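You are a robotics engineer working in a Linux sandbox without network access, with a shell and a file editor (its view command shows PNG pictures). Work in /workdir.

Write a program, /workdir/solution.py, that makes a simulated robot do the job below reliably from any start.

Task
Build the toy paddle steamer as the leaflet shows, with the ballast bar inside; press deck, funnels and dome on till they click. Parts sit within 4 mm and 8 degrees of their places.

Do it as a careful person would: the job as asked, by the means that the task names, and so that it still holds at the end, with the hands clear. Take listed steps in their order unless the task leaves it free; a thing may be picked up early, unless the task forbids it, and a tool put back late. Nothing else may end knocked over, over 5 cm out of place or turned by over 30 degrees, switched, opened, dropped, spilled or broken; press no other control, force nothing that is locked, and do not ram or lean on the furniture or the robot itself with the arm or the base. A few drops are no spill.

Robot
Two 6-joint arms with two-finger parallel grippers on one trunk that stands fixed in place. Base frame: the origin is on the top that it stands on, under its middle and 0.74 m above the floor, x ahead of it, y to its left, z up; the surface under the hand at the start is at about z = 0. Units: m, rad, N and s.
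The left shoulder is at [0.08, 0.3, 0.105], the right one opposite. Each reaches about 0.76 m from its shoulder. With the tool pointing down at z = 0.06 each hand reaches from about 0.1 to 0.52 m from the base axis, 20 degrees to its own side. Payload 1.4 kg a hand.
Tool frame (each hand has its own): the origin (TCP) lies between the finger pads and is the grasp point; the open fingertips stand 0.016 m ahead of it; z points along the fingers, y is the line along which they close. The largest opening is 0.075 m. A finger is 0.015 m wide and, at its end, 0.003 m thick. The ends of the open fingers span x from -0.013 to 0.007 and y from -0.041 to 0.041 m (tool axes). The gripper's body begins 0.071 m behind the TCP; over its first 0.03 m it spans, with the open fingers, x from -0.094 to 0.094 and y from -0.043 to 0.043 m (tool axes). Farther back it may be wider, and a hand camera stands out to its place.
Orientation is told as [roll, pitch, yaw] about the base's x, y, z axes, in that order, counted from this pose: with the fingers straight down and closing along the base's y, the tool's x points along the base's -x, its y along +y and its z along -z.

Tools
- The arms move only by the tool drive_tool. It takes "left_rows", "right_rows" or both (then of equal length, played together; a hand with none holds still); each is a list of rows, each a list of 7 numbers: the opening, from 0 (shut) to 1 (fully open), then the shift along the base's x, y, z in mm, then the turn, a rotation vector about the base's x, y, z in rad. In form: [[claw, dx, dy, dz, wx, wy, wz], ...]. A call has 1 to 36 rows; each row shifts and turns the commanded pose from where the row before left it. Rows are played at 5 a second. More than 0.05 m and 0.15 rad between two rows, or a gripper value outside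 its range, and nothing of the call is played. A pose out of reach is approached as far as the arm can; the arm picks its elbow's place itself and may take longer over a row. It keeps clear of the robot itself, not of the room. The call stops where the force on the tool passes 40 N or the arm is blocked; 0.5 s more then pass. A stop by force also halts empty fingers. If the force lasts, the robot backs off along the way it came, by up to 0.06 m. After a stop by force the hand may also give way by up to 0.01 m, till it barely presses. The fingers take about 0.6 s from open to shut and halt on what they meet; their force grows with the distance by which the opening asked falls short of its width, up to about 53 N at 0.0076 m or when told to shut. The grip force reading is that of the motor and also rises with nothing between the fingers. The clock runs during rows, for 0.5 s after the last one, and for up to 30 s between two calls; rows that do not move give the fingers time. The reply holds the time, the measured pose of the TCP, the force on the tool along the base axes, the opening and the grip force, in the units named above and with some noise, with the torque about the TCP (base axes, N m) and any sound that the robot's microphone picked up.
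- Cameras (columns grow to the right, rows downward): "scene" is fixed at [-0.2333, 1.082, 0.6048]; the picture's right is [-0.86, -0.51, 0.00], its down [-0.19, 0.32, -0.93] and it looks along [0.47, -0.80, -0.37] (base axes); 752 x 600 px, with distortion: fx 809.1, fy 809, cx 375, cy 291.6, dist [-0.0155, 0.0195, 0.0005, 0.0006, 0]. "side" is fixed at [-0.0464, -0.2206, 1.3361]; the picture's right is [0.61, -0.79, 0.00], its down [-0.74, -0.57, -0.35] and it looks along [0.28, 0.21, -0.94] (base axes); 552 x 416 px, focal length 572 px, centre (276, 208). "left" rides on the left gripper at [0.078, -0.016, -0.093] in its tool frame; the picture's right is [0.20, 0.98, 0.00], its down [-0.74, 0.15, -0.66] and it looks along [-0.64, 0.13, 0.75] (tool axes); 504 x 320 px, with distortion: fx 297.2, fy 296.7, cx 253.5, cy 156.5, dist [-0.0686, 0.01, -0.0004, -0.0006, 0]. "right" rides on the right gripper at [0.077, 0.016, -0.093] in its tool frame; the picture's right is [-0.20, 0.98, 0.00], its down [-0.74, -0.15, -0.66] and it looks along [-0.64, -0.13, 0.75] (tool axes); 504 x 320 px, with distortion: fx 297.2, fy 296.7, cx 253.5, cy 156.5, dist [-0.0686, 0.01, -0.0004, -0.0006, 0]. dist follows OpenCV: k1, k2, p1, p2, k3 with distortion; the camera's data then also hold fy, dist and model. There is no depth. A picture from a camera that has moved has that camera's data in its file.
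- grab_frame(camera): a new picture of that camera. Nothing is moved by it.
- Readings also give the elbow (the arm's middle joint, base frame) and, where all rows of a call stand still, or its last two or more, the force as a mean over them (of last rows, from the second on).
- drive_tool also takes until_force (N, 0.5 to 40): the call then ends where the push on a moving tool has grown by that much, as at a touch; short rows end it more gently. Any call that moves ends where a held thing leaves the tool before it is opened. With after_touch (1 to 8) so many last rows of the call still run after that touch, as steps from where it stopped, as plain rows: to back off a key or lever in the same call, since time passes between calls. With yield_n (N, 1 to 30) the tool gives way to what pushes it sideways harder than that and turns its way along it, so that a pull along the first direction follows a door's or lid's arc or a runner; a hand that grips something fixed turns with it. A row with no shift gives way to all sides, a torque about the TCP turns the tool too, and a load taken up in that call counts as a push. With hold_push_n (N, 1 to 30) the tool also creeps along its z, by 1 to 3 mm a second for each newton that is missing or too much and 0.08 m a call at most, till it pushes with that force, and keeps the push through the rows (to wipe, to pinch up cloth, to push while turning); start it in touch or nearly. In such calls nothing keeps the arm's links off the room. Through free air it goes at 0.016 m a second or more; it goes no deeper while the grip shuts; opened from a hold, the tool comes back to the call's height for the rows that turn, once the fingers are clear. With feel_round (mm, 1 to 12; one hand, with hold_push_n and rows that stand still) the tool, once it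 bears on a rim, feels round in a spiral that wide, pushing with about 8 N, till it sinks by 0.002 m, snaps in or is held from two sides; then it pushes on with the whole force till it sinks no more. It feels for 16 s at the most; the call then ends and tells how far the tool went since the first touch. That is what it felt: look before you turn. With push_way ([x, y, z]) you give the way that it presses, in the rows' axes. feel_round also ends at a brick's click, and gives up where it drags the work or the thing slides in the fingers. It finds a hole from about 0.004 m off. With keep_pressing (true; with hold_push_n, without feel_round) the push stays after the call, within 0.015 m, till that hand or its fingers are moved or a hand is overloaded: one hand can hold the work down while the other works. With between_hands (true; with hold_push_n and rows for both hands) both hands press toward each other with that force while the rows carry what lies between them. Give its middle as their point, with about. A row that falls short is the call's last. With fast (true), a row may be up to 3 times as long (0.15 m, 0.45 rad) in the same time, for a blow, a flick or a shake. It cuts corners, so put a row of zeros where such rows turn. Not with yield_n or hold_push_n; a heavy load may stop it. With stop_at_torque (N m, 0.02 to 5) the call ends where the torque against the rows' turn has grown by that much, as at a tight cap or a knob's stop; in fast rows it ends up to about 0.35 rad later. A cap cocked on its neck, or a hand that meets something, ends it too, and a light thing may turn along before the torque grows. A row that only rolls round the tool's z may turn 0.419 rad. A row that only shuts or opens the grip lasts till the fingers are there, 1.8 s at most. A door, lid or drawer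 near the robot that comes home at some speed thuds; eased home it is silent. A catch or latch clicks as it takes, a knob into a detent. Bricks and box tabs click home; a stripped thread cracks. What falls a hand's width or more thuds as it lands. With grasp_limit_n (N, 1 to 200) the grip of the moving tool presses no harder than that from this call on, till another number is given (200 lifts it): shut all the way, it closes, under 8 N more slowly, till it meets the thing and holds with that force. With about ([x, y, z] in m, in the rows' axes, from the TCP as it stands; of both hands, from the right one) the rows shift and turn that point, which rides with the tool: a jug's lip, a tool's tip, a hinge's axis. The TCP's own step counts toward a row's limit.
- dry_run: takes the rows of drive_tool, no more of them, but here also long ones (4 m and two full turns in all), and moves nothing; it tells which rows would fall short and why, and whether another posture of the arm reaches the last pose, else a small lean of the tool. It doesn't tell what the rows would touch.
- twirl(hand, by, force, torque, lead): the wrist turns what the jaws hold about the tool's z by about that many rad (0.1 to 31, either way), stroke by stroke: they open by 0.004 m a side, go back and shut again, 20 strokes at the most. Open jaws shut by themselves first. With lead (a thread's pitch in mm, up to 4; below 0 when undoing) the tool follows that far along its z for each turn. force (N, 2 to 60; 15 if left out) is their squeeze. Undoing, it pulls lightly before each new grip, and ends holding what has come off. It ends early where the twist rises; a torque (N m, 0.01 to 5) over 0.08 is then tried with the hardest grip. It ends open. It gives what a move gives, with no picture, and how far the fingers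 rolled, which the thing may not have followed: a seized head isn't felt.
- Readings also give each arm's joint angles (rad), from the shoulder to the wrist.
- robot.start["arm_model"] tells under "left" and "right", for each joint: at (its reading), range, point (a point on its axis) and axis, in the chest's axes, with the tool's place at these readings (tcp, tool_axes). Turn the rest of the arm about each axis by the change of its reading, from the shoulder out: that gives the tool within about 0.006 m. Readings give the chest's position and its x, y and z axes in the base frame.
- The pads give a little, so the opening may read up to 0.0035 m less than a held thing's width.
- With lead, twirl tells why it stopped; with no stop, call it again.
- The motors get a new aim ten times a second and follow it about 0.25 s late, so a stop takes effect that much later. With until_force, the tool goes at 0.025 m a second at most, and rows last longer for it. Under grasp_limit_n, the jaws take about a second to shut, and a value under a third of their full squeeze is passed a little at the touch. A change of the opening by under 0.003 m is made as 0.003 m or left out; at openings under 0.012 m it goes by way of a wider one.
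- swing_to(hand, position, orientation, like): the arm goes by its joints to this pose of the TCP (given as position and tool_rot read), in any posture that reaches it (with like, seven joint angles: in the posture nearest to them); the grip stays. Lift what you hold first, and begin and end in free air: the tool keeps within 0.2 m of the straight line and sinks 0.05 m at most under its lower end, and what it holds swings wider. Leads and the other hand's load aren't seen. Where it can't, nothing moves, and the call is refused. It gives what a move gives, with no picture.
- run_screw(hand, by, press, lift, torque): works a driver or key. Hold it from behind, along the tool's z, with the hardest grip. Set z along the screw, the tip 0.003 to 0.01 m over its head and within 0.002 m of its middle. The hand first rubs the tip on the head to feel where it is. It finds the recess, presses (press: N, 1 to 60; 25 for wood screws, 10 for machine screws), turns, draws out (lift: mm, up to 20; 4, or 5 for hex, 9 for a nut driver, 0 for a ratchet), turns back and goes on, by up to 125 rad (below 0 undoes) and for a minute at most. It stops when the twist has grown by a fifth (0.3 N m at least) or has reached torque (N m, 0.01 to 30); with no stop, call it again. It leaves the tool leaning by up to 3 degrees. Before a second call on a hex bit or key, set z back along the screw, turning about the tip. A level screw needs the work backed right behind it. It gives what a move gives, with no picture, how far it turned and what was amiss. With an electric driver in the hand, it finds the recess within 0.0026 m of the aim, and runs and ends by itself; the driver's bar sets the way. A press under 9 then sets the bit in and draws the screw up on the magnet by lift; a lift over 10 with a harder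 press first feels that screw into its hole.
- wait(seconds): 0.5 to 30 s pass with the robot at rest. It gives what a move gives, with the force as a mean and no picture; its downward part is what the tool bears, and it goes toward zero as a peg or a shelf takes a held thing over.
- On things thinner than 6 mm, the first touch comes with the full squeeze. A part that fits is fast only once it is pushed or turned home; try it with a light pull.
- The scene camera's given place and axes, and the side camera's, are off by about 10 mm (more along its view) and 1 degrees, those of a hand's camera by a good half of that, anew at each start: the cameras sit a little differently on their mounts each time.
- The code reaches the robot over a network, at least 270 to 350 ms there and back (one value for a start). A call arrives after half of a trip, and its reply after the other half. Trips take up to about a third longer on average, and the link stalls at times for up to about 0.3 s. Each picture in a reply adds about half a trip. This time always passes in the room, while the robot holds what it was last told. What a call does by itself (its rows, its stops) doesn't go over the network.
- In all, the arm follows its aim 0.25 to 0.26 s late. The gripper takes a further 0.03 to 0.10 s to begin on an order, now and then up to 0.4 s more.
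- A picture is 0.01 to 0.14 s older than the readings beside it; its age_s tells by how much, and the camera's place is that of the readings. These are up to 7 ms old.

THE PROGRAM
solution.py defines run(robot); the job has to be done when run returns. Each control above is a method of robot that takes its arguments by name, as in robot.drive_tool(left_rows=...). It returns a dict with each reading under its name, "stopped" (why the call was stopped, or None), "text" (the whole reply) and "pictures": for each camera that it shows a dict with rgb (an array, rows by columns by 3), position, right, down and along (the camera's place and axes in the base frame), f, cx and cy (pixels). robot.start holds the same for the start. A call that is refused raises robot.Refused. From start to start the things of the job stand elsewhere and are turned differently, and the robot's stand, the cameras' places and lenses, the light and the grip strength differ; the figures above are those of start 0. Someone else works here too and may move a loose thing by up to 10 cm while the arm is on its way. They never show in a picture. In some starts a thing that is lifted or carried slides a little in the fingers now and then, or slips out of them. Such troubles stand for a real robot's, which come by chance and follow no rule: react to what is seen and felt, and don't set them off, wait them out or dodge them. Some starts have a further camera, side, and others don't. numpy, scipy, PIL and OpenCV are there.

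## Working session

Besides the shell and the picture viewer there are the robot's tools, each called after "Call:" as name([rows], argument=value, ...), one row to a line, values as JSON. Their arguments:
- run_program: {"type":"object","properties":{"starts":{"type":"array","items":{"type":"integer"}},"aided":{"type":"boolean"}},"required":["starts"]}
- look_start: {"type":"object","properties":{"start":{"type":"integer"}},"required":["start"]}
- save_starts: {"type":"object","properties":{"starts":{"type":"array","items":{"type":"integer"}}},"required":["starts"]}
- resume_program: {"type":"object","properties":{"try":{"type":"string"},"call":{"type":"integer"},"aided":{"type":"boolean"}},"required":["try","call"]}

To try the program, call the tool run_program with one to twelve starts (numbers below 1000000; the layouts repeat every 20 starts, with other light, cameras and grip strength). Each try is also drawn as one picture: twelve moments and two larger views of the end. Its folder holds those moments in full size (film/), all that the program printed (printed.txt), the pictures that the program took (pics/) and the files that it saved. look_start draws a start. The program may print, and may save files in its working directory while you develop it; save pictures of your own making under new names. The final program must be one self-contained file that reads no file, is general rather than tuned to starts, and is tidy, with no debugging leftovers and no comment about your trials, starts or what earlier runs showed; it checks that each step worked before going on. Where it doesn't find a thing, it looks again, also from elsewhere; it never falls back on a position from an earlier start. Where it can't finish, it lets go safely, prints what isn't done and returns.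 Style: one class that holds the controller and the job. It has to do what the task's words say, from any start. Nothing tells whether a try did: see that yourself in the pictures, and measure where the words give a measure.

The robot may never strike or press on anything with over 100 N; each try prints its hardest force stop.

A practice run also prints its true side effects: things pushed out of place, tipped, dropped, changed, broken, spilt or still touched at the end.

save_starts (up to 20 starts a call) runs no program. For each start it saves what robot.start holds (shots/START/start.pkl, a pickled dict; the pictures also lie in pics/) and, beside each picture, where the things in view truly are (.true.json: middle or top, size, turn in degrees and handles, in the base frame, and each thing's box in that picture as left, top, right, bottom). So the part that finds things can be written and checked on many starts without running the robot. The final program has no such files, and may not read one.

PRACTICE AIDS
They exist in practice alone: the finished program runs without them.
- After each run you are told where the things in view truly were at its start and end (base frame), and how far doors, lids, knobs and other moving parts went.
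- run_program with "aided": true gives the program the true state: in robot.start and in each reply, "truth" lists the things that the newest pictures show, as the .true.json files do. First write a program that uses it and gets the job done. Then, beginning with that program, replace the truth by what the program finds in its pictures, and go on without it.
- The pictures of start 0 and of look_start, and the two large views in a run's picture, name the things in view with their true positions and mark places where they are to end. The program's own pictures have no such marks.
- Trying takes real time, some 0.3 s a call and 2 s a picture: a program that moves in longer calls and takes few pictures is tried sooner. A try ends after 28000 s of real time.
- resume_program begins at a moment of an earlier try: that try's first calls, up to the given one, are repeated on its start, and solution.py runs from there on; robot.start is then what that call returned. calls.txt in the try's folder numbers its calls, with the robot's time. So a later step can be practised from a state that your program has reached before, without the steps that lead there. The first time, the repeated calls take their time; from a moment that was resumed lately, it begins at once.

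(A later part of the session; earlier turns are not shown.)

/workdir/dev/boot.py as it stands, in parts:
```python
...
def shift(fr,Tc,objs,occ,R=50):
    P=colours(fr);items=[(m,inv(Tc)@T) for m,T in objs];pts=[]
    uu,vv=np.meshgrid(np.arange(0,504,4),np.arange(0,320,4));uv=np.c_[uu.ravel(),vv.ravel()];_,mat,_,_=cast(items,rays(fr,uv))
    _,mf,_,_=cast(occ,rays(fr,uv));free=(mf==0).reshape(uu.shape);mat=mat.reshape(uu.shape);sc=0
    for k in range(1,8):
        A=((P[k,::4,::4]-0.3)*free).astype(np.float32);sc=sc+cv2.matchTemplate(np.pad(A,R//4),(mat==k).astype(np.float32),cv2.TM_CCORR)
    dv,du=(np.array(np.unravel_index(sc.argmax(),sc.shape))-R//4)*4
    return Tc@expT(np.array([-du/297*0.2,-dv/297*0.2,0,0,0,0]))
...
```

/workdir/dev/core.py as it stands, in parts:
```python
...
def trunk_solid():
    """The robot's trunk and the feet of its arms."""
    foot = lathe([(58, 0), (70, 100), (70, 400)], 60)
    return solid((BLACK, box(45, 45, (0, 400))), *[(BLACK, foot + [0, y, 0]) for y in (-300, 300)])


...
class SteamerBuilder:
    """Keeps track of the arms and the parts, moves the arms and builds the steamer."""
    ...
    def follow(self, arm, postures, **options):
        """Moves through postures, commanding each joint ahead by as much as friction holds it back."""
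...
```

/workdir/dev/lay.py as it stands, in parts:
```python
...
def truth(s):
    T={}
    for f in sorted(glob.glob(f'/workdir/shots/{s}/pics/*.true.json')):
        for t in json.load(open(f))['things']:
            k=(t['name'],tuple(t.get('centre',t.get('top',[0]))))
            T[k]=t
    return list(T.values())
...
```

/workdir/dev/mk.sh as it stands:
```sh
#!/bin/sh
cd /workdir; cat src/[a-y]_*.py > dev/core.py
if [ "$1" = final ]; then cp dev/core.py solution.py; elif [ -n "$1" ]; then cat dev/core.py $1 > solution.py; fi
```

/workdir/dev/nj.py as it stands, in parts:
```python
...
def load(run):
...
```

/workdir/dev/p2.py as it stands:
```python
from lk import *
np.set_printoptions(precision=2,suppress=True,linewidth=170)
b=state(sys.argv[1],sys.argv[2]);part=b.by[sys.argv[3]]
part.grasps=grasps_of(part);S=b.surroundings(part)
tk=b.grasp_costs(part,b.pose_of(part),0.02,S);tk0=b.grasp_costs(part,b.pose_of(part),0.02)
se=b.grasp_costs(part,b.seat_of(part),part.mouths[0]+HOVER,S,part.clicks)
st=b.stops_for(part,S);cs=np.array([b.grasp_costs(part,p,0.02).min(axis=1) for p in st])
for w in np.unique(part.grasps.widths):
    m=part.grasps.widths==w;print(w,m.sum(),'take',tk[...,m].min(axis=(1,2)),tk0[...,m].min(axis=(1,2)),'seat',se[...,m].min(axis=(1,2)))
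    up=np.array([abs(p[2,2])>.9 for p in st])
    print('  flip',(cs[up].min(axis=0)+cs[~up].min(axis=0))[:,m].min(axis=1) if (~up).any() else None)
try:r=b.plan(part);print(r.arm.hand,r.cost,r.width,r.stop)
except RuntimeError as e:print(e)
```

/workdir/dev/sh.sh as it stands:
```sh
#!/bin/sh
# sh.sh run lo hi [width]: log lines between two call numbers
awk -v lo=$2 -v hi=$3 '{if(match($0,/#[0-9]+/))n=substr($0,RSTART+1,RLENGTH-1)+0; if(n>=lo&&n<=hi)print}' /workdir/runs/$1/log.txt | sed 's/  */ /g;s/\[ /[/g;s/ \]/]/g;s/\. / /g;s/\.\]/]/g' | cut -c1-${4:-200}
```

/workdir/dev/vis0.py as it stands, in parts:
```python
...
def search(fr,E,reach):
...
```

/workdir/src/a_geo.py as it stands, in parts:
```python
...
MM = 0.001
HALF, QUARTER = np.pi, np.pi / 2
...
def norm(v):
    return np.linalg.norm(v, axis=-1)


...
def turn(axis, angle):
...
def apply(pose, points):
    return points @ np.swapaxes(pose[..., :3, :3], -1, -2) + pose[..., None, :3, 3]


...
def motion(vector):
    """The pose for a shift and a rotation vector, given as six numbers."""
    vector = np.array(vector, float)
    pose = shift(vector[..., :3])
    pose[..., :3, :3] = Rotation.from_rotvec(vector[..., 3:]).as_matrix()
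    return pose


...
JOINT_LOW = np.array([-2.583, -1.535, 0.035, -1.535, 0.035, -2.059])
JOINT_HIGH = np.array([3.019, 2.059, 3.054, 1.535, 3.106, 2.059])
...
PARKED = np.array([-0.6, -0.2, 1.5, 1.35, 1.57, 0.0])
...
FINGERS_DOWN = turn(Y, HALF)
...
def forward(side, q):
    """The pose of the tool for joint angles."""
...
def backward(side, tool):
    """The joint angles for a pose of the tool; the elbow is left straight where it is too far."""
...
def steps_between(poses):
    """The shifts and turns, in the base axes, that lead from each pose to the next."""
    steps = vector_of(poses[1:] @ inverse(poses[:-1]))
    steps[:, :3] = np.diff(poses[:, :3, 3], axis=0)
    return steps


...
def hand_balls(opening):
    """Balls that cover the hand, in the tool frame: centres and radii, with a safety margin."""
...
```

```bash
cd /workdir; cat src/a_geo.py
```

```text
"""Builds the toy paddle steamer with two arms and their hand cameras.

Every part is known by a small solid model.  The models are matched to the pictures of the
hand cameras, and one Kalman filter holds both the poses of the parts and the errors of the
arms' readings.  For each part a planner picks the hand and the grasp, with a stop on the work
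board if the part has to be turned over or round.  The part is lined up over its place by sight,
lowered into it, pressed if it has to click, and looked at again before the next one is taken.
"""
import re
from contextlib import suppress
from functools import lru_cache
from itertools import product
from types import SimpleNamespace as Record

import cv2
import numpy as np
from scipy.linalg import block_diag
from scipy.spatial import ConvexHull, cKDTree
from scipy.spatial.transform import Rotation

X, Y, Z = 0, 1, 2
MM = 0.001
HALF, QUARTER = np.pi, np.pi / 2
DOWN = np.array([0, 0, -1.0])


# ---------------------------------------------------------------------------------------------
# Rigid motions: 4 x 4 matrices, singly or in stacks
# ---------------------------------------------------------------------------------------------

def norm(v):
    return np.linalg.norm(v, axis=-1)


def unit(v):
    return v / (norm(v)[..., None] + 1e-12)


def turn(axis, angle):
    angle = np.asarray(angle, float)
    pose = np.zeros(angle.shape + (4, 4)) + np.eye(4)
    i, j = (axis + 1) % 3, (axis + 2) % 3
    pose[..., i, i] = pose[..., j, j] = np.cos(angle)
    pose[..., j, i] = np.sin(angle)
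    pose[..., i, j] = -np.sin(angle)
    return pose


def shift(offset):
    offset = np.asarray(offset, float)
    pose = np.zeros(offset.shape[:-1] + (4, 4)) + np.eye(4)
    pose[..., :3, 3] = offset
    return pose


def lifted(pose, height):
    return shift(np.multiply.outer(height, [0, 0, 1])) @ pose


def inverse(pose):
    return np.linalg.inv(pose)


def apply(pose, points):
    return points @ np.swapaxes(pose[..., :3, :3], -1, -2) + pose[..., None, :3, 3]


def point_of(pose, point):
    return pose[..., :3, :3] @ point + pose[..., :3, 3]


def motion(vector):
    """The pose for a shift and a rotation vector, given as six numbers."""
    vector = np.array(vector, float)
    pose = shift(vector[..., :3])
    pose[..., :3, :3] = Rotation.from_rotvec(vector[..., 3:]).as_matrix()
    return pose


def vector_of(pose):
    """The six numbers of a pose; undoes motion."""
    turned = Rotation.from_matrix(pose[..., :3, :3]).as_rotvec()
    return np.concatenate([pose[..., :3, 3], turned], axis=-1)


def swing(start, end):
    """The smallest rotation that takes one direction to another."""
    axis = np.cross(start, end)
    angle = np.arctan2(norm(axis), np.dot(start, end))
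    if norm(axis) < 1e-9:
        axis = np.cross(start, np.eye(3)[np.argmin(np.abs(start))])
    return motion(np.r_[0, 0, 0, unit(axis) * angle])


def spread(frame, deviations):
    """The covariance of a pose whose six deviations are given in a frame fixed to it."""
    axes = frame[:3, :3]
    carry = np.block([[axes, np.cross(frame[:3, 3], axes.T).T], [np.zeros((3, 3)), axes]])
    return carry @ np.diag(np.square(deviations)) @ carry.T


# ---------------------------------------------------------------------------------------------
# The arms
# ---------------------------------------------------------------------------------------------

SIDES = {"left": 1, "right": -1}
JOINT_LOW = np.array([-2.583, -1.535, 0.035, -1.535, 0.035, -2.059])
JOINT_HIGH = np.array([3.019, 2.059, 3.054, 1.535, 3.106, 2.059])
STIFFNESS = np.array([80, 80, 80, 10, 10, 10.0])              # N m / rad
FRICTION = np.array([7.5, 1, 16.5, 13.3, 11.6, 13]) * 0.001   # rad by which a joint trails its command
DRAG = np.array([0, 4.6, 0.3, 0.3, 0.6, 0])                   # friction from the arm's weight, as N on the tool
SAG = np.array([0, 0.85, 0.55, 0.1, 0.1, 0])                  # weight that is not made up for, as N on the tool
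PULSE_GAIN = np.array([1.6, 0.9, 0.9, 1.75, 1.75, 1.75])      # a short pull for each rad that it is to turn
SHOULDER, WIGGLE = np.eye(6)[1], 0.025 * np.eye(6)[5]
JOINT_SETS = [3, 4, 5], [1, 3, 4, 5], [0, 1, 3, 4, 5], [0, 1, 2, 3, 4, 5]     # the deftest first
PARKED = np.array([-0.6, -0.2, 1.5, 1.35, 1.57, 0.0])
LOOKOUTS = np.array([[-0.13, -0.13, 1.63, 1.48, 2.2, -1.85], [0.92, -0.34, 1.89, 1.43, 2.42, -1.81],
                     [0.14, -0.42, 1.94, 1.15, 0.84, 1.73], [-0.39, -0.37, 1.84, 1.3, 0.93, 1.95],
                     [-0.66, -0.09, 1.57, 1.39, 0.93, 1.77]])
FULL_OPENING = 0.075
FINGERS_DOWN = turn(Y, HALF)
PAD = np.array([-0.5, 0, 7.5]) * MM                       # the middle of the pads in the tool frame
TIP = np.array([-0.5, 0, 14.3]) * MM


def forward(side, q):
    """The pose of the tool for joint angles."""
    q = np.moveaxis(q, -1, 0)
    return (shift([0.06, 0.3 * side, 0.105]) @ turn(Z, -side * q[0]) @ shift([0.02, 0, 0])
            @ turn(Y, q[1]) @ shift([0, 0, 0.264]) @ turn(Y, q[2]) @ shift([-0.06, 0, 0.245])
            @ turn(Y, q[3]) @ shift([0, 0, 0.0748]) @ turn(X, -side * (q[4] - QUARTER))
            @ turn(Z, -side * q[5]) @ shift([0.044, 0, 0.1655]))


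def backward(side, tool):
    """The joint angles for a pose of the tool; the elbow is left straight where it is too far."""
    wrist = point_of(tool, [-0.044, 0, -0.1655]) - [0.06, 0.3 * side, 0.105]
    heading = np.arctan2(wrist[..., 1], wrist[..., 0])
    hand = turn(Z, -heading) @ tool
    pitch = np.arctan2(hand[..., 0, 2], hand[..., 2, 2]) % (2 * np.pi)
    lean = -np.arcsin(np.clip(hand[..., 1, 2], -1, 1))
    roll = np.arctan2(hand[..., 1, 0], hand[..., 1, 1])
    out = norm(wrist[..., :2]) - 0.02 - 0.0748 * np.sin(pitch)
    up = wrist[..., 2] - 0.0748 * np.cos(pitch)
    upper, fore = 0.264, np.hypot(0.245, 0.06)
    bend = np.arccos(np.clip((out**2 + up**2 - upper**2 - fore**2) / (2 * upper * fore), -1, 1))
    shoulder = np.arctan2(out, up) - np.arctan2(fore * np.sin(bend), upper + fore * np.cos(bend))
    elbow = bend + np.arctan2(0.06, 0.245)
    return np.stack([-side * heading, shoulder, elbow, pitch - shoulder - elbow,
                     QUARTER - side * lean, -side * roll], axis=-1)


def joint_room(q):
    """How far the tightest joint is from the end of the range that is put to use."""
    low = np.maximum(JOINT_LOW, [-1.7, -1.0, 0.45, -1.0, 0.5, -9])
    high = np.minimum(JOINT_HIGH, [1.35, 1.7, 2.9, 9, 2.64, 9])
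    return np.minimum(q - low, high - q).min(axis=-1)


def tool_jacobian(side, q):
    """How the tool centre point moves with each joint (3 x 6)."""
    places = forward(side, q[..., None, :] + 1e-5 * np.eye(7, 6, -1))[..., :3, 3]
    return np.swapaxes(places[..., 1:, :] - places[..., :1, :], -1, -2) / 1e-5


def push_lead(side, q, force):
    """How far the joints are to be commanded ahead for the tool to push down with that force."""
    return -force * tool_jacobian(side, q)[..., 2, :] / STIFFNESS


def friction(side, q):
    return FRICTION + np.abs(push_lead(side, q, DRAG))


def posture(side, tool):
    """Joint angles for a pose; where the wrist cannot turn so far, the position comes first."""
    q = backward(side, tool)
    for _ in range(6):
        q = q.clip(JOINT_LOW + 0.025, JOINT_HIGH - 0.025)
        miss = tool[:3, 3] - forward(side, q)[:3, 3]
        if norm(miss) < 0.00005:
            break
        slopes = tool_jacobian(side, q)[:, :3]
        q[:3] += np.linalg.solve(slopes.T @ slopes + 0.0005 * np.eye(3), slopes.T @ miss)
    return q.clip(JOINT_LOW, JOINT_HIGH)


def dipped(side, q, depth):
    """The posture in which the shoulder alone has lowered the tool by that much."""
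    return q + SHOULDER * depth / -tool_jacobian(side, q)[2, 1]


def misses(side, q, goal, points, tolerance):
    """How far points that ride with the tool are from their goal, and in a last row how much it leans.

    All is in units of the tolerance, with heights taken along the way on which the shoulder lowers
    the tool.  A lean counts like the miss that it makes over 20 mm.
    """
    tool, target = forward(side, q), forward(side, goal)
    way = (apply(forward(side, dipped(side, goal, MM)) - target, points)).mean(axis=0)
    miss = apply(tool - target, points)
    miss[..., :2] -= miss[..., 2:].mean(axis=-2, keepdims=True) * way[:2] / way[2]
    lean = 0.02 * (tool - target)[..., None, :3, :3] @ target[2, :3]
    return np.concatenate([miss, lean], axis=-2) / tolerance


def steps_between(poses):
    """The shifts and turns, in the base axes, that lead from each pose to the next."""
    steps = vector_of(poses[1:] @ inverse(poses[:-1]))
    steps[:, :3] = np.diff(poses[:, :3, 3], axis=0)
    return steps


def straight(start, end, stride):
    """Poses along a straight line, at most `stride` apart and closer together near its end."""
    whole = steps_between(np.array([start, end]))[0]
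    length = max(norm(whole[:3]), 0.2 * norm(whole[3:]), 1e-6)
    left = [0.0]
    while left[-1] < length:
        left.append(left[-1] + min(stride, 0.0015 + left[-1]))
    poses = motion(np.outer(1 - np.array(left[-2::-1]) / left[-1], whole))
    return shift(start[:3, 3]) @ poses @ shift(-start[:3, 3]) @ start


def read_tool(reply, hand):
    pose = shift(reply[hand + "_position"])
    pose[:3, :3] = Rotation.from_euler("xyz", reply[hand + "_tool_rot"]).as_matrix()
    return pose @ FINGERS_DOWN


def read_joints(reply, hand):
    """The joint angles; they and the tool's turn are told coarsely, its position finely."""
    side, tool = SIDES[hand], read_tool(reply, hand)
    q = 0.3 * backward(side, tool) + 0.7 * np.delete(reply[hand + "_joint angles"], 2)
    return q + np.linalg.pinv(tool_jacobian(side, q)) @ (tool - forward(side, q))[:3, 3]


def read_camera(picture):
    pose = shift(picture["position"])
    axes = np.c_[picture["right"], picture["down"], picture["along"]]
    pose[:3, :3] = Rotation.from_matrix(axes).as_matrix()
    return pose


@lru_cache(maxsize=64)
def hand_balls(opening):
    """Balls that cover the hand, in the tool frame: centres and radii, with a safety margin."""
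    balls = []
    for z, thickness, margin, count in [(12.2, 2.7, 0, 4), (8.5, 3.4, 0, 4), (4, 4.2, 0, 5),
                                        (-2, 5.3, 0, 5), (-9, 6.6, 0.5, 5), (-18, 9.4, 1, 5),
                                        (-30, 14.4, 1.5, 5), (-45, 20.6, 2, 4), (-62, 27, 2, 4)]:
        radius = thickness / 2
        rear = -6.8 - 0.89 * (13.5 - z)
        for x in np.linspace(rear + radius, 5.9 - radius, count):
            y = opening / 2 / MM + radius + margin
            balls += [(x, side * y, z, radius + margin) for side in (1, -1)]
    balls += [(x, y, -88, 24) for x in (-76, -44, -12) for y in (-25, 0, 25)]
    balls += [(-44, 0, -125, 42), (-44, 0, -195, 65), (78, 0, -100, 36), (35, 0, -115, 20)]
    balls = np.array(balls) * MM
    return balls[:, :3], balls[:, 3]
```

```bash
cd /workdir/dev; export OMP_NUM_THREADS=1; cat > o1.py <<'E'
from nj import *
np.set_printoptions(precision=3,suppress=True,linewidth=220)
for run,n in [('021_start40',61),('021_start44',258),('021_start46',130)]:
    for c in load(run):
        if c['n']==n:
            C=c['C'];print(run,c['h'],len(C),'min',C.min(0),'max',C.max(0));print(' end cmd',C[-1],'q1',c['q1']); print({k:v for k,v in c['r'].items() if not k.startswith(('left','right','chest','truth'))})
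            room=np.minimum(C-JOINT_LOW,JOINT_HIGH-C); print(room.min(1))
E
python o1.py; grep -n "reach" ../runs/021_start4[046]/calls.txt | head -5 | cut -c1-400; sed -n '61,62p' ../runs/021_start40/calls.txt | cut -c1-400; ls ../runs/021_start40
```

```text
021_start40 left 6 min [ 0.414 -0.54   2.471  0.726  1.418 -0.288] max [ 0.441 -0.481  2.501  0.754  1.455 -0.243]
 end cmd [ 0.414 -0.54   2.501  0.726  1.418 -0.288] q1 [ 0.438 -0.487  2.446  0.783  1.456 -0.236]
{'stopped': None, 't': 201.9}
[0.583 0.578 0.564 0.556 0.553 0.553]
021_start44 right 31 min [ 0.528 -0.379  1.808  1.216  1.561 -0.862] max [1.045 0.002 2.431 1.453 1.642 0.611]
 end cmd [ 1.045 -0.347  2.431  1.216  1.642 -0.835] q1 [ 1.04  -0.361  2.392  1.264  1.632 -0.848]
{'stopped': None, 't': 630.1}
[0.161 0.112 0.097 0.082 0.101 0.119 0.138 0.156 0.16  0.164 0.167 0.171 0.174 0.178 0.182 0.185 0.189 0.192 0.196 0.199 0.203 0.206 0.21  0.214 0.218 0.222 0.254 0.286 0.319 0.319 0.319]
021_start46 right 23 min [ 1.111  0.709  0.584  1.317  1.235 -1.643] max [1.131 0.938 0.921 1.497 1.267 0.251]
 end cmd [ 1.131  0.709  0.921  1.317  1.267 -1.643] q1 [1.115 0.964 0.56  1.516 1.22  0.241]
{'stopped': None, 't': 360.1}
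[0.046 0.038 0.038 0.038 0.048 0.058 0.069 0.078 0.088 0.097 0.107 0.117 0.126 0.137 0.146 0.156 0.166 0.176 0.19  0.204 0.218 0.218 0.218]
61 201.9 s drive_tool
62 205.3 s drive_tool
calls.pkl
calls.txt
film.png
log.txt
printed.txt
snap
solution.py
```

```bash
cd /workdir/dev; export OMP_NUM_THREADS=1; sh sh.sh 021_start46 370 375 250; ls ../runs/021_start46/snap | grep plan | tr '\n' ' '; python p2.py 021_start46 plan_374 cabin; python lk.py 021_start46 372 372r 374 374r
```

```text
 look right #370 hull:0.75/1/639 wheel:0.82/0/33 deck:0.71/3/174 lifebu:0.92/0/28 barrel:0.79/2/86 funnel:0.91/0/47
 inspect barrel right #370x4 None off [0.4 -0.1 0.3] 19 [290.6 -86.7 61.5] y-90 t1 truth [291 -85 62] y105 t0 est-true [-0.4 -1.7 -0.5]
> mount cabin #370 t=950
 > locate cabin #370 t=950
 look right cabin #372 
 look right cabin #374 
 recognise cabin #374 0.87:155t@149,294 0.86:150t@148,295 0.55:16t@146,314 0.32:-36t@128,298 [3s]
 examine cabin #374x4 True [146.5 294.5 22.7] y99 t11 truth [148 295 20] y99 t11 est-true [-1.5 -0.5 2.7] [4s]
 EXC plan cabin RuntimeError('no hand can get at the cabin')
> recover #374 t=963
 > clear_off #374 t=963
plan_148.pkl plan_191.pkl plan_255.pkl plan_296.pkl plan_338.pkl plan_374.pkl plan_392.pkl plan_434.pkl plan_452.pkl plan_470.pkl plan_512.pkl plan_530.pkl plan_548.pkl plan_58.pkl plan_590.pkl plan_608.pkl plan_626.pkl plan_668.pkl plan_90.pkl 0.028 216 take [inf inf] [inf inf] seat [inf inf]
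  flip [inf inf]
0.046 604 take [inf inf] [0.04  inf] seat [0.71 0.27]
  flip [inf inf]
no hand can get at the cabin
372 
372r 
374 
374r 
```

View /workdir/v/a.png

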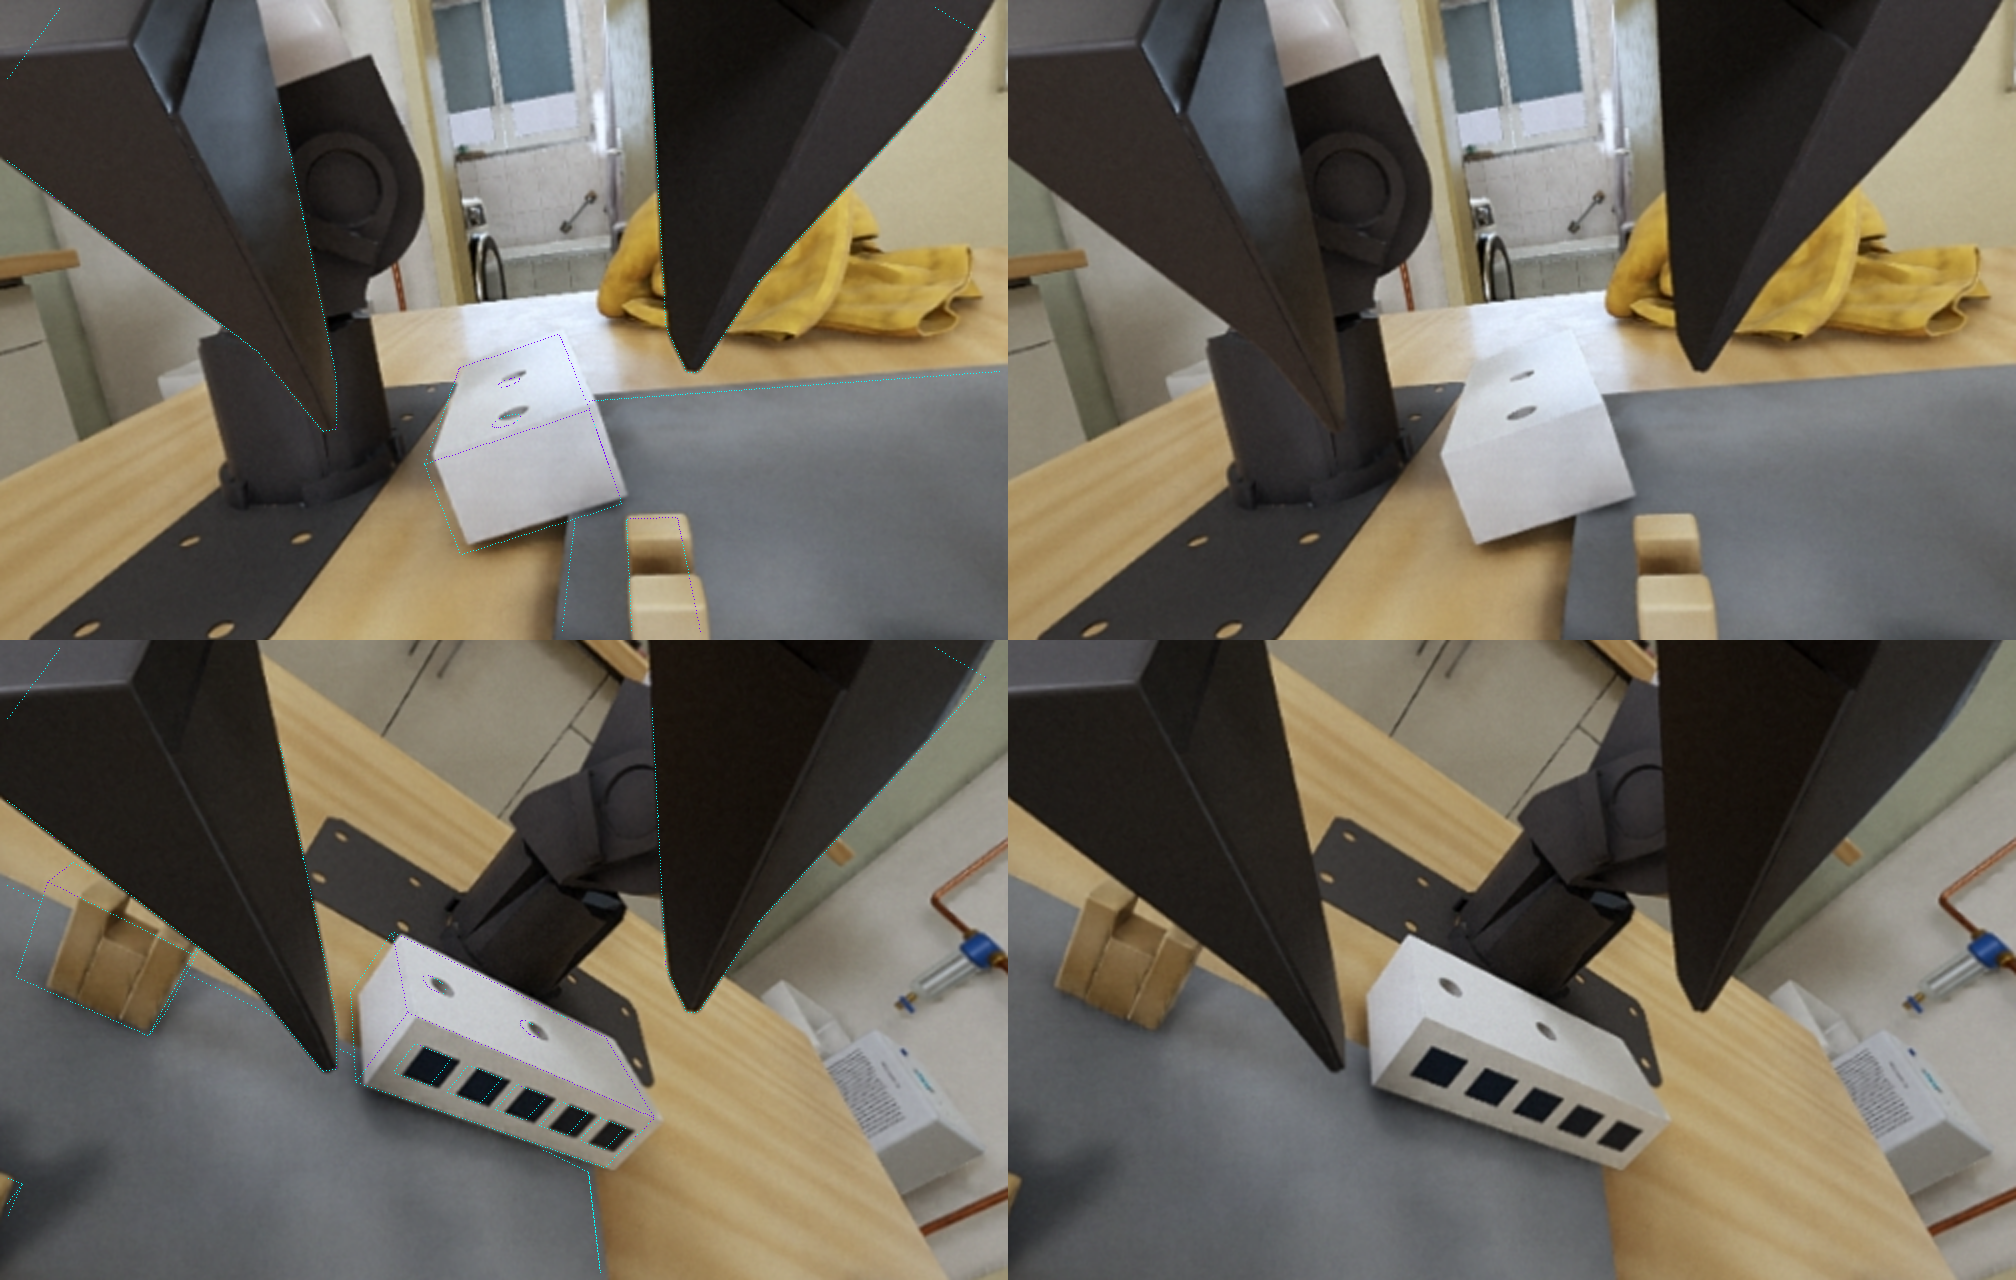

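```bash
cd /workdir; cat > dev/tail_dry.py <<'E'


def run(robot):
    import pickle
    b = SteamerBuilder(robot)
    for arm in b.arms:
        b.follow(arm, [PARKED])
    rng = np.random.default_rng(0)
    out = []

    def ask(arm, q):
        path = np.linspace(arm.command, q, 31)
        rows = [[0.8, *(s[:3] / MM).tolist(), *s[3:].tolist()] for s in steps_between(forward(arm.side, path))]
        try:
            r = robot.dry_run(**{arm.hand + "_rows": rows})
        except robot.Refused as e:
            r = dict(text="REFUSED " + str(e))
        out.append((arm.side, path, {k: v for k, v in r.items() if k != "pictures"}))
        return r
    L, R = b.arms
    for arm, q in [(L, [0.414, -0.54, 2.501, 0.726, 1.418, -0.288]), (R, [1.045, -0.347, 2.431, 1.216, 1.642, -0.835]),
                   (R, [1.111, 0.938, 0.584, 1.497, 1.235, 0.2]), (R, [1.131, 0.709, 0.921, 1.317, 1.267, -1.643])]:
        r = ask(arm, np.array(q))
        print({k: v for k, v in r.items() if k != "pictures"})
    for arm, count in ((L, 220), (R, 160)):
        done = 0
        while done < count:
            a, d = rng.uniform(-1.5, 1.2), rng.uniform(0.06, 0.2)
            tool = (shift([0.06 + d * np.cos(a), 0.3 + d * np.sin(a), rng.uniform(0.01, 0.07)])
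                    @ motion(np.r_[0, 0, 0, rng.normal(0, 0.4, 2), 0]) @ turn(Z, rng.uniform(-HALF, HALF)) @ FINGERS_DOWN)
            q = backward(arm.side, tool)
            if (q < JOINT_LOW + 0.03).any() or (q > JOINT_HIGH - 0.03).any() or q[2] < 0.45 or q[0] > 1.65:
                continue
            c, r = hand_balls(0.06)
            if (apply(tool, c)[:, 2] - r).min() < 0:
                continue
            ask(arm, q)
            done += 1
    pickle.dump((out, [a.q for a in b.arms]), open("dry.pkl", "wb"))
E
sh dev/mk.sh dev/tail_dry.py
```

```text
(no output)
```

Call:
run_program(starts=[0], aided=true)

```text
start 0: the program ran to its end; ended at 136 s after 386 calls; force stops 0; side effects: none; picture: runs/022_start0/film.png
truly, at the start (base frame, m): ballast bar middle [0.252, 0.201, 0.017], turned -133.0 degrees; paddle wheel middle [0.27, 0.279, 0.036], turned -90.0 degrees; toy cabin middle [0.376, 0.301, 0.023], turned -105.0 degrees; cabin roof middle [0.465, -0.12, 0.03], turned -90.0 degrees; toy wheelhouse middle [0.195, -0.141, 0.024], turned 127.0 degrees; toy lifebuoy middle [0.218, -0.215, 0.014], turned -42.0 degrees; toy barrel middle [0.424, -0.235, 0.022], turned 51.0 degrees; toy mast middle [0.275, -0.11, 0.049], turned -90.0 degrees; toy deck middle [0.465, 0.315, 0.04], turned -90.0 degrees; toy funnel middle [0.456, 0.179, 0.02], turned 143.0 degrees; toy funnel middle [0.433, 0.114, 0.02], turned 11.0 degrees; wheelhouse dome middle [0.513, -0.241, 0.018], turned 46.0 degrees; grey work board middle [0.365, 0.08, 0.02], turned -90.0 degrees; toy hull middle [0.345, 0.081, 0.037], turned -90.0 degrees; paddle steamer leaflet middle [0.615, 0.093, 0.133], turned -90.0 degrees; yellow t-shirt middle [0.324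, 0.614, 0.032], its own corners (two of the hem, then the upper outer ends) [[0.235, 0.606, 0.002], [0.309, 0.619, 0.001], [0.368, 0.516, 0.001], [0.265, 0.69, 0.001]], the middle of its top edge [0.411, 0.591, 0.002], 22% lying open
truly, at the end (base frame, m): ballast bar middle [0.252, 0.201, 0.017], turned -133.0 degrees; paddle wheel middle [0.27, 0.279, 0.036], turned -90.0 degrees; toy cabin middle [0.376, 0.301, 0.023], turned -105.0 degrees; cabin roof middle [0.465, -0.12, 0.03], turned -90.0 degrees; toy wheelhouse middle [0.195, -0.141, 0.024], turned 127.0 degrees; toy lifebuoy middle [0.218, -0.215, 0.014], turned -42.0 degrees; toy barrel middle [0.424, -0.235, 0.022], turned 51.0 degrees; toy mast middle [0.275, -0.11, 0.049], turned -90.0 degrees; toy deck middle [0.465, 0.315, 0.04], turned -90.0 degrees; toy funnel middle [0.456, 0.179, 0.02], turned 143.0 degrees; toy funnel middle [0.433, 0.114, 0.02], turned 11.0 degrees; wheelhouse dome middle [0.513, -0.241, 0.018], turned 46.0 degrees; yellow t-shirt middle [0.324, 0.614, 0.032], its own corners (two of the hem, then the upper outer ends) [[0.235, 0.606, 0.002], [0.309, 0.619, 0.001], [0.368, 0.516, 0.001], [0.265, 0.69, 0.001]], the middle of its top edge [0.411, 0.591, 0.002], 22% lying open; grey work board middle [0.365, 0.08, 0.02], turned -90.0 degrees; toy hull middle [0.345, 0.081, 0.037], turned -90.0 degrees
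 0.076, 0.056], 'yaw': -90.0, 'tilt': 0, 'foot_top_z': [0.009, 0.065]}]}
{'stopped': None, 'text': 'every row is in reach', 'every row is in reach': '', 'truth': [{'name': 'ballast bar', 'centre': [0.252, 0.201, 0.017], 'size': [0.06, 0.02, 0.016], 'yaw': -133.0, 'tilt': 0, 'foot_top_z': [0.009, 0.025]}, {'name': 'paddle wheel', 'centre': [0.27, 0.279, 0.036], 'size': [0.048, 0.08, 0.048], 'yaw': -90.0, 'tilt': 11, 'foot_top_z': [0.008, 0.064]}, {'name': 'toy cabin', 'centre': [0.376, 0.301, 0.023], 'size': [0.104, 0.046, 0.028], 'yaw': -105.0, 'tilt': 0, 'foot_top_z': [0.009, 0.037]}, {'name': 'cabin roof', 'centre': [0.465, -0.12, 0.03], 'size': [0.11, 0.052, 0.021], 'yaw': -90.0, 'tilt': 0, 'foot_top_z': [0.019, 0.04]}, {'name': 'toy wheelhouse', 'centre': [0.195, -0.141, 0.024], 'size': [0.032, 0.032, 0.038], 'yaw': 127.0, 'tilt': 14, 'foot_top_z': [0.0, 0.047]}, {'name': 'toy lifebuoy', 'centre': [0.218, -0.215, 0.014], 'size': [0.033, 0.033, 0.01], 'yaw': -42.0, 'tilt': 0, 'foot_top_z': [0.009, 0.019]}, {'name': 'toy barrel', 'centre': [0.424, -0.235, 0.022], 'size': [0.021, 0.021, 0.026], 'yaw': 51.0, 'tilt': 0, 'foot_top_z': [0.009, 0.035]}, {'name': 'toy mast', 'centre': [0.275, -0.11, 0.049], 'size': [0.016, 0.016, 0.08], 'yaw': -90.0, 'tilt': 0, 'foot_top_z': [0.009, 0.089]}, {'name': 'toy deck', 'centre': [0.465, 0.315, 0.04], 'size': [0.172, 0.058, 0.061], 'yaw': -90.0, 'tilt': 0, 'foot_top_z': [0.009, 0.07]}, {'name': 'toy funnel', 'centre': [0.456, 0.179, 0.02], 'size': [0.022, 0.022, 0.044], 'yaw': 143.0, 'tilt': 90, 'foot_top_z': [0.009, 0.031]}, {'name': 'toy funnel', 'centre': [0.433, 0.114, 0.02], 'size': [0.022, 0.022, 0.044], 'yaw': 11.0, 'tilt': 90, 'foot_top_z': [0.009, 0.031]}, {'name': 'wheelhouse dome', 'centre': [0.513, -0.241, 0.018], 'size':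 [0.038, 0.038, 0.018], 'yaw': 46.0, 'tilt': 0, 'foot_top_z': [0.009, 0.027]}, {'name': 'yellow t-shirt', 'centre': [0.324, 0.614, 0.032], 'corners': [[0.249, 0.713, 0.004], [0.217, 0.616, 0.011], [0.367, 0.497, 0.01], [0.433, 0.591, 0.002]], 'top_z': 0.111, 'own_corners': [[0.235, 0.606, 0.002], [0.309, 0.619, 0.001], [0.368, 0.516, 0.001], [0.265, 0.69, 0.001]], 'lies_open': 0.22, 'neck': [0.411, 0.591, 0.002]}, {'name': 'grey work board', 'centre': [0.365, 0.08, 0.02], 'size': [0.72, 0.3, 0.04], 'yaw': -90.0, 'tilt': 0, 'foot_top_z': [0.0, 0.04]}, {'name': 'toy hull', 'centre': [0.345, 0.081, 0.037], 'size': [0.289, 0.076, 0.056], 'yaw': -90.0, 'tilt': 0, 'foot_top_z': [0.009, 0.065]}]}
```

```bash
cd /workdir/dev; export OMP_NUM_THREADS=1; cat > o2.py <<'E'
import pickle,re,collections,numpy as np
out,qs=pickle.load(open('../runs/022_start0/dry.pkl','rb'))
for o in out[:4]:print(o[2]['text'][:500])
print(collections.Counter((o[0],re.sub(r'[-\d.]+','N',o[2]['text'])[:150]) for o in out).most_common(14))
E
python o2.py; cd ..; sh dev/mk.sh final
```

```text
left hand would fall short: row 30 (row 30: the arm would meet the robot's body; short by 0.01 m and 0.052 rad; no clear posture reaches the last pose from here; it does with the tool turned by [-0.175, 0.157, -0.122] rad about the base axes)
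every row is in reach
every row is in reach
every row is in reach
[((1, 'every row is in reach'), 96), ((-1, 'every row is in reach'), 92), ((-1, "right hand would fall short: row N (row N: the arm would meet the robot's body; short by N m and N rad; no clear posture reaches the last pose from he"), 22), ((1, "left hand would fall short: row N, N, N, N, N (row N: the arm would meet the robot's body; short by N m and N rad; no clear posture reaches the last p"), 21), ((1, "left hand would fall short: row N, N, N (row N: the arm would meet the robot's body; short by N m and N rad; no clear posture reaches the last pose fr"), 17), ((1, "left hand would fall short: row N, N, N, N, N, N, N (row N: the arm would meet the robot's body; short by N m and N rad; no clear posture reaches the "), 16), ((1, "left hand would fall short: row N, N, N, N (row N: the arm would meet the robot's body; short by N m and N rad; no clear posture reaches the last pose"), 15), ((-1, 'right hand would fall short: row N, N (row N: the arm would meet the other arm; short by N m and N rad; no clear posture reaches the last pose from he'), 14), ((-1, 'right hand would fall short: row N (row N: the arm would meet the other arm; short by N m and N rad; no clear posture reaches the last pose from here;'), 14), ((1, "left hand would fall short: row N, N (row N: the arm would meet the robot's body; short by N m and N rad; no clear posture reaches the last pose from "), 13), ((1, "left hand would fall short: row N (row N: the arm would meet the robot's body; short by N m and N rad; no clear posture reaches the last pose from her"), 11), ((1, "left hand would fall short: row N, N, N, N, N, N, N, N (row N: the arm would meet the robot's body; short by N m and N rad; no clear posture reaches t"), 9), ((1, "left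 hand would fall short: row N, N, N, N, N, N, N, N, N (row N: the arm would meet the robot's body; short by N m and N rad; no clear posture reache"), 9), ((-1, "right hand would fall short: row N, N (row N: the arm would meet the robot's body; short by N m and N rad; no clear posture reaches the last pose from"), 8)]
```

```bash
cd /workdir/dev; export OMP_NUM_THREADS=1; cat > o2.py <<'E'
import pickle,re,collections,numpy as np
from core import *
np.set_printoptions(precision=2,suppress=True,linewidth=220)
out,qs=pickle.load(open('../runs/022_start0/dry.pkl','rb'))
D=[]
for side,path,r in out:
    m=re.search(r'row (\d+): the arm would meet the (\w+)',r['text'])
    if 'every' in r['text']:D.append((side,path[-1],None,'ok'))
    elif m:D.append((side,path[int(m[1])-1],path[int(m[1])],m[2]))
    else:print(r['text'][:200])
c,rad=hand_balls(0.06);T=cKDTree(trunk_solid().points)
def cl(side,q):
    d=T.query(apply(forward(side,q),c))[0]-rad;return d.min()*1000,d.argmin()
if __name__=='__main__':
  for side in(1,-1):
    for kind in('ok','robot','other'):
        X=[d for d in D if d[0]==side and d[3]==kind]
        if not X:continue
        v=np.array([cl(side,d[1] if kind=='ok' else (d[1]+d[2])/2) for d in X]);q=np.array([d[1] if kind=='ok' else (d[1]+d[2])/2 for d in X])
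        print(side,kind,len(X),'clear pct',np.percentile(v[:,0],[0,10,25,50,75,90,100]),'q0',np.percentile(q[:,0],[0,10,50,90,100]),'elbow',np.percentile(q[:,2],[0,10,50,90,100]))
        if kind!='ok':
            for k in np.unique(v[:,1]):
                w=v[v[:,1]==k,0];print('    ',c[int(k)]*1000,len(w),np.percentile(w,[0,25,50,75,100]).round())
E
python o2.py
```

```text
1 ok 96 clear pct [-55.3  -28.95 -11.52   5.5   36.34  61.02  97.94] q0 [-1.61 -0.98  0.14  1.15  1.6 ] elbow [1.89 2.03 2.43 2.63 2.87]
1 robot 125 clear pct [-64.05 -49.44 -32.95 -20.34  -9.16  -1.03  30.92] q0 [-1.88 -1.25 -0.2   1.05  1.54] elbow [2.21 2.31 2.4  2.54 2.74]
     [ 4.55 31.35 12.2 ] 1 [21. 21. 21. 21. 21.]
     [  4.55 -31.35  12.2 ] 1 [31. 31. 31. 31. 31.]
     [-48.56 -42.3  -45.  ] 1 [-3. -3. -3. -3. -3.]
     [ -4.4  42.3 -45. ] 2 [-1. -1. -0.  0.  1.]
     [-60.5  45.5 -62. ] 3 [-2. -0.  2.  7. 13.]
     [-60.5 -45.5 -62. ] 5 [-7. -6. -4. -2.  0.]
     [-42.86  45.5  -62.  ] 1 [-15. -15. -15. -15. -15.]
     [-42.86 -45.5  -62.  ] 1 [-7. -7. -7. -7. -7.]
     [-25.23  45.5  -62.  ] 2 [-9. -8. -7. -6. -5.]
     [-25.23 -45.5  -62.  ] 1 [-4. -4. -4. -4. -4.]
     [ -7.6  45.5 -62. ] 4 [-13. -10.  -8.  -6.  -1.]
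     [ -7.6 -45.5 -62. ] 2 [-1. -1. -0. -0.  0.]
     [ -44.    0. -195.] 42 [-64. -53. -32. -21.  14.]
     [  78.    0. -100.] 55 [-36. -30. -21. -14.  13.]
     [  35.    0. -115.] 4 [-17. -17. -16. -15. -11.]
-1 ok 92 clear pct [-61.54 -15.09   3.45  18.43  31.3   54.14 113.12] q0 [1.01 1.13 1.33 1.52 1.64] elbow [0.56 0.79 1.33 2.01 2.43]
-1 robot 30 clear pct [-39.03 -24.8  -14.34  -4.45  22.06  38.18  41.45] q0 [1.22 1.29 1.39 1.55 1.6 ] elbow [0.61 0.86 1.33 1.81 2.06]
     [ 4.55 31.35 12.2 ] 1 [20. 20. 20. 20. 20.]
     [-13.15  32.1    4.  ] 1 [0. 0. 0. 0. 0.]
     [-17.95 -32.65  -2.  ] 1 [40. 40. 40. 40. 40.]
     [-38.32  38.7  -30.  ] 1 [-6. -6. -6. -6. -6.]
     [-48.56 -42.3  -45.  ] 2 [23. 28. 32. 37. 41.]
     [ -4.4  42.3 -45. ] 1 [16. 16. 16. 16. 16.]
     [-60.5  45.5 -62. ] 2 [-13.  -0.  12.  25.  38.]
     [-60.5 -45.5 -62. ] 4 [-14. -13. -10.  -5.   4.]
     [ -7.6  45.5 -62. ] 3 [-9. -2.  4. 16. 27.]
     [-76.  25. -88.] 4 [-23. -23. -17. -10.  -3.]
     [ -44.    0. -195.] 6 [-39. -26. -13.  16.  24.]
     [  78.    0. -100.] 4 [-29. -26. -20.  -0.  41.]
-1 other 41 clear pct [-34.99 -26.61 -18.69  -8.12   0.25   5.62  13.61] q0 [1.17 1.27 1.39 1.49 1.53] elbow [0.51 0.67 0.97 1.37 1.79]
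     [ 4.55 31.35 12.2 ] 3 [0. 3. 5. 5. 6.]
     [  1.2  35.7 -18. ] 1 [-2. -2. -2. -2. -2.]
     [-38.32  38.7  -30.  ] 1 [-6. -6. -6. -6. -6.]
     [-60.5  45.5 -62. ] 1 [2. 2. 2. 2. 2.]
     [-60.5 -45.5 -62. ] 1 [-10. -10. -10. -10. -10.]
     [-42.86  45.5  -62.  ] 1 [-0. -0. -0. -0. -0.]
     [-42.86 -45.5  -62.  ] 1 [-14. -14. -14. -14. -14.]
     [ -7.6  45.5 -62. ] 1 [-3. -3. -3. -3. -3.]
     [-76. -25. -88.] 9 [-23. -22. -10.  -8.   7.]
     [-76.  25. -88.] 8 [-22. -13.  -7.   2.  12.]
     [ -44.    0. -195.] 6 [-13.  -5.   2.   5.  14.]
     [  78.    0. -100.] 8 [-35. -33. -27. -20.  -6.]
```

```bash
cd /workdir/dev; export OMP_NUM_THREADS=1; cat > o3.py <<'E'
from o2 import *
from scipy.optimize import minimize
def segd(P,a,b):
    t=np.clip(((P-a)*(b-a)).sum(-1)/((b-a)**2).sum(-1),0,1);return norm(P-a-t[...,None]*(b-a))
def sets(side,kinds):
    ok=[d[1] for d in D if d[0]==side];bad=[d[2] for d in D if d[0]==side and d[3] in kinds];return np.array(ok),np.array(bad)
ok,bad=sets(1,['robot'])
def clear(q,p,side=1):
    T=forward(side,q);P=apply(T,c);r=rad.copy();r[-4:-1]=p[3:6];r[-13:-4]=p[6]
    d1=segd(P,np.array([0.06+p[2],0.3,-0.1]),np.array([0.06+p[2],0.3,p[1]]))-r-p[0]
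    return d1.min(-1),d1.argmin(-1)
def loss(p):
    p=p/1000;return np.logaddexp(0,-clear(ok,p)[0]/0.002).clip(0,6).sum()+np.logaddexp(0,clear(bad,p)[0]/0.002).clip(0,6).sum()
best=min([minimize(loss,[r,h,0,42,40,36,24],method='Powell') for r in(45,70) for h in(30,100)],key=lambda r:r.fun);p=best.x/1000;print(best.x,best.fun)
print('ok',np.sort(clear(ok,p)[0]*1000)[:40].round());print('bad',np.sort(clear(bad,p)[0]*1000)[::-1][:60].round())
k=np.argsort(-clear(bad,p)[0])[:14]
for i in k:print(bad[i],forward(1,bad[i])[:3,3]*1000,c[clear(bad,p)[1][i]]*1000)
E
python o3.py
```

```text
[70.43 99.8   0.21 33.36 40.   23.05 23.21] 290.46322256432035
ok [-36. -31. -31. -29. -27. -26. -23. -23. -20. -20. -20. -18. -18. -17. -15. -14. -14. -14. -13. -11. -10.  -9.  -7.  -6.  -6.  -5.  -5.  -5.  -4.  -4.  -4.  -3.  -3.  -3.  -2.  -2.  -1.  -1.  -0.  -0.]
bad [38. 22. 22. 18. 15. 14. 12. 12. 11. 10.  9.  9.  8.  5.  5.  4.  4.  2.  2.  2.  2.  2.  2.  2.  2.  1.  1.  1.  0.  0. -0. -0. -0. -0. -1. -1. -1. -1. -1. -1. -1. -1. -1. -2. -2. -2. -2. -2. -2. -2. -2. -2. -2. -3.
 -3. -3. -3. -3. -3. -3.]
[ 1.08 -0.1   2.27  1.34  1.72  1.59] [111.4  165.79  50.48] [-19.12  42.3  -45.  ]
[-0.99  0.11  2.22  1.38  1.57 -0.07] [113.36 387.49  63.41] [  4.55 -31.35  12.2 ]
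[ 1.18 -0.01  2.26  1.34  1.56 -1.05] [139.74 200.76  54.99] [  4.55 -31.35  12.2 ]
[ 1.02 -0.46  2.53  1.07  1.28 -1.81] [136.79 162.69  30.27] [-42.86 -45.5  -62.  ]
[-1.15 -0.17  2.29  1.26  1.62  0.28] [110.54 405.6   64.85] [  78.    0. -100.]
[-0.23 -0.25  2.42  1.19  1.87 -0.34] [142.8  384.24  57.88] [  78.    0. -100.]
[-0.02 -0.1   2.39  1.36  1.19  1.72] [181.08 199.71  63.52] [-60.5  45.5 -62. ]
[ 0.38 -0.4   2.37  1.1   1.92 -0.24] [213.16 310.09  78.14] [  78.    0. -100.]
[-1.26  0.22  2.33  1.29  1.29  0.64] [156.47 366.27  43.14] [ 4.55 31.35 12.2 ]
[ 1.11 -0.08  2.29  1.23  1.54 -0.13] [114.12 192.78  52.93] [  78.    0. -100.]
[ 0.71 -0.38  2.37  1.29  1.68 -0.28] [153.84 259.38  75.69] [  78.    0. -100.]
[ 0.9  -0.64  2.36  1.25  1.81 -0.25] [166.7  243.82 102.14] [  78.    0. -100.]
[ 0.61 -0.41  2.51  0.75  1.32 -0.44] [202.13 172.64  35.96] [  78.    0. -100.]
[ 1.1  -1.01  2.76  0.82  1.46 -0.92] [146.28 166.8   42.51] [-12. -25. -88.]
```

```bash
cd /workdir/dev; export OMP_NUM_THREADS=1; cat > o4.py <<'E'
from o2 import *
for d in D:
    T=forward(d[0],d[1]);r=T[:2,3]-[0.06,0.3];n=norm(r)
    if n<0.10 and T[2,3]<0.045:
        u=np.r_[r/n,0];w=np.cross([0,0,1],u)
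        print(d[0],d[3],'d %.0f a %.0f z %.0f'%(n*1000,np.degrees(np.arctan2(r[1],r[0])),T[2,3]*1000),'z.out %.2f z.side %.2f | x.out %.2f y.out %.2f'%(T[:3,2]@u,T[:3,2]@w,T[:3,0]@u,T[:3,1]@u),d[1],'%.0f'%cl(d[0],d[1])[0])
E
python o4.py; cat lay.py | head -20
```

```text
1 ok d 81 a -7 z 24 z.out -0.46 z.side -0.45 | x.out -0.32 y.out -0.83 [-0.43  0.22  2.41  1.21  1.43  0.46] -4
1 robot d 93 a 2 z 38 z.out -0.25 z.side -0.06 | x.out -0.62 y.out -0.74 [-0.3  -0.25  2.47  1.18  1.57  0.6 ] -20
1 ok d 83 a -27 z 33 z.out -0.33 z.side -0.13 | x.out -0.84 y.out -0.42 [ 0.25 -0.13  2.46  1.17  1.52  0.21] -20
-1 robot d 98 a -36 z 40 z.out -0.61 z.side 0.32 | x.out 0.73 y.out 0.30 [ 1.37  0.59  1.59  0.32  1.13 -1.53] -5
import json,glob,pickle
import numpy as np
def truth(s):
    T={}
    for f in sorted(glob.glob(f'/workdir/shots/{s}/pics/*.true.json')):
        for t in json.load(open(f))['things']:
            k=(t['name'],tuple(t.get('centre',t.get('top',[0]))))
            T[k]=t
    return list(T.values())
if __name__=='__main__':
  for s in range(20):
    d=pickle.load(open(f'/workdir/shots/{s}/start.pkl','rb'));P=d['pictures']
    print('=====',s,d['left_position'],d['right_position'],'scene',P['scene']['position'],P['scene']['rgb'].shape,P['scene']['f'],'side',(P['side']['position'],P['side']['rgb'].shape,P['side']['f']) if 'side' in P else None,P['left']['rgb'].shape,P['left']['f'])
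    for t in sorted(truth(s),key=lambda t:t['name']):
        print('  %-24s'%t['name'],t.get('centre'),t.get('size'),t.get('yaw'),t.get('tilt'),t.get('foot_top_z'))
```

```bash
cd /workdir/dev; export OMP_NUM_THREADS=1; cat p1.py; python - <<'E'
from lay import *
for s in range(20):
    o=[]
    for t in truth(s):
        c=t.get('centre')
        d=min(np.hypot(c[0]-0.06,c[1]-y) for y in(.3,-.3))
        if d<0.17:o.append('%s d%.0f %s y%d t%d'%(t['name'],d*1000,c,t['yaw'],t['tilt']))
    if o:print(s,' | '.join(o))
E
```

```text
from d5 import *
1 paddle wheel d163 [0.22, 0.329, 0.036] y-90 t11 | toy lifebuoy d116 [0.152, -0.229, 0.01] y20 t19
2 toy wheelhouse d128 [0.181, -0.259, 0.028] y-105 t0
3 toy wheelhouse d106 [0.166, -0.291, 0.028] y31 t0 | toy barrel d149 [0.162, -0.409, 0.01] y173 t90
4 paddle wheel d161 [0.22, 0.279, 0.036] y-90 t11 | toy wheelhouse d147 [0.197, -0.247, 0.028] y178 t0 | toy barrel d114 [0.151, -0.232, 0.013] y31 t0
6 toy cabin d88 [0.148, 0.295, 0.02] y99 t11
7 ballast bar d161 [0.195, 0.387, 0.01] y99 t90
8 ballast bar d158 [0.216, 0.323, 0.017] y-69 t0 | toy lifebuoy d169 [0.212, -0.375, 0.014] y59 t0
9 toy lifebuoy d152 [0.207, -0.339, 0.01] y18 t20
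10 toy lifebuoy d162 [0.211, -0.241, 0.01] y-94 t20
11 toy lifebuoy d147 [0.15, -0.416, 0.01] y22 t17 | toy mast d170 [0.225, -0.26, 0.049] y-90 t0
12 toy lifebuoy d118 [0.15, -0.223, 0.01] y148 t17 | wheelhouse dome d106 [0.166, -0.297, 0.018] y75 t0
13 toy wheelhouse d149 [0.202, -0.256, 0.025] y28 t18
14 ballast bar d148 [0.208, 0.307, 0.015] y71 t22
15 toy barrel d144 [0.2, -0.334, 0.013] y82 t0
17 toy lifebuoy d124 [0.172, -0.353, 0.014] y-128 t0
18 ballast bar d162 [0.22, 0.323, 0.017] y-111 t0
19 toy lifebuoy d144 [0.176, -0.386, 0.012] y-121 t26 | toy barrel d157 [0.217, -0.299, 0.022] y-123 t0
```

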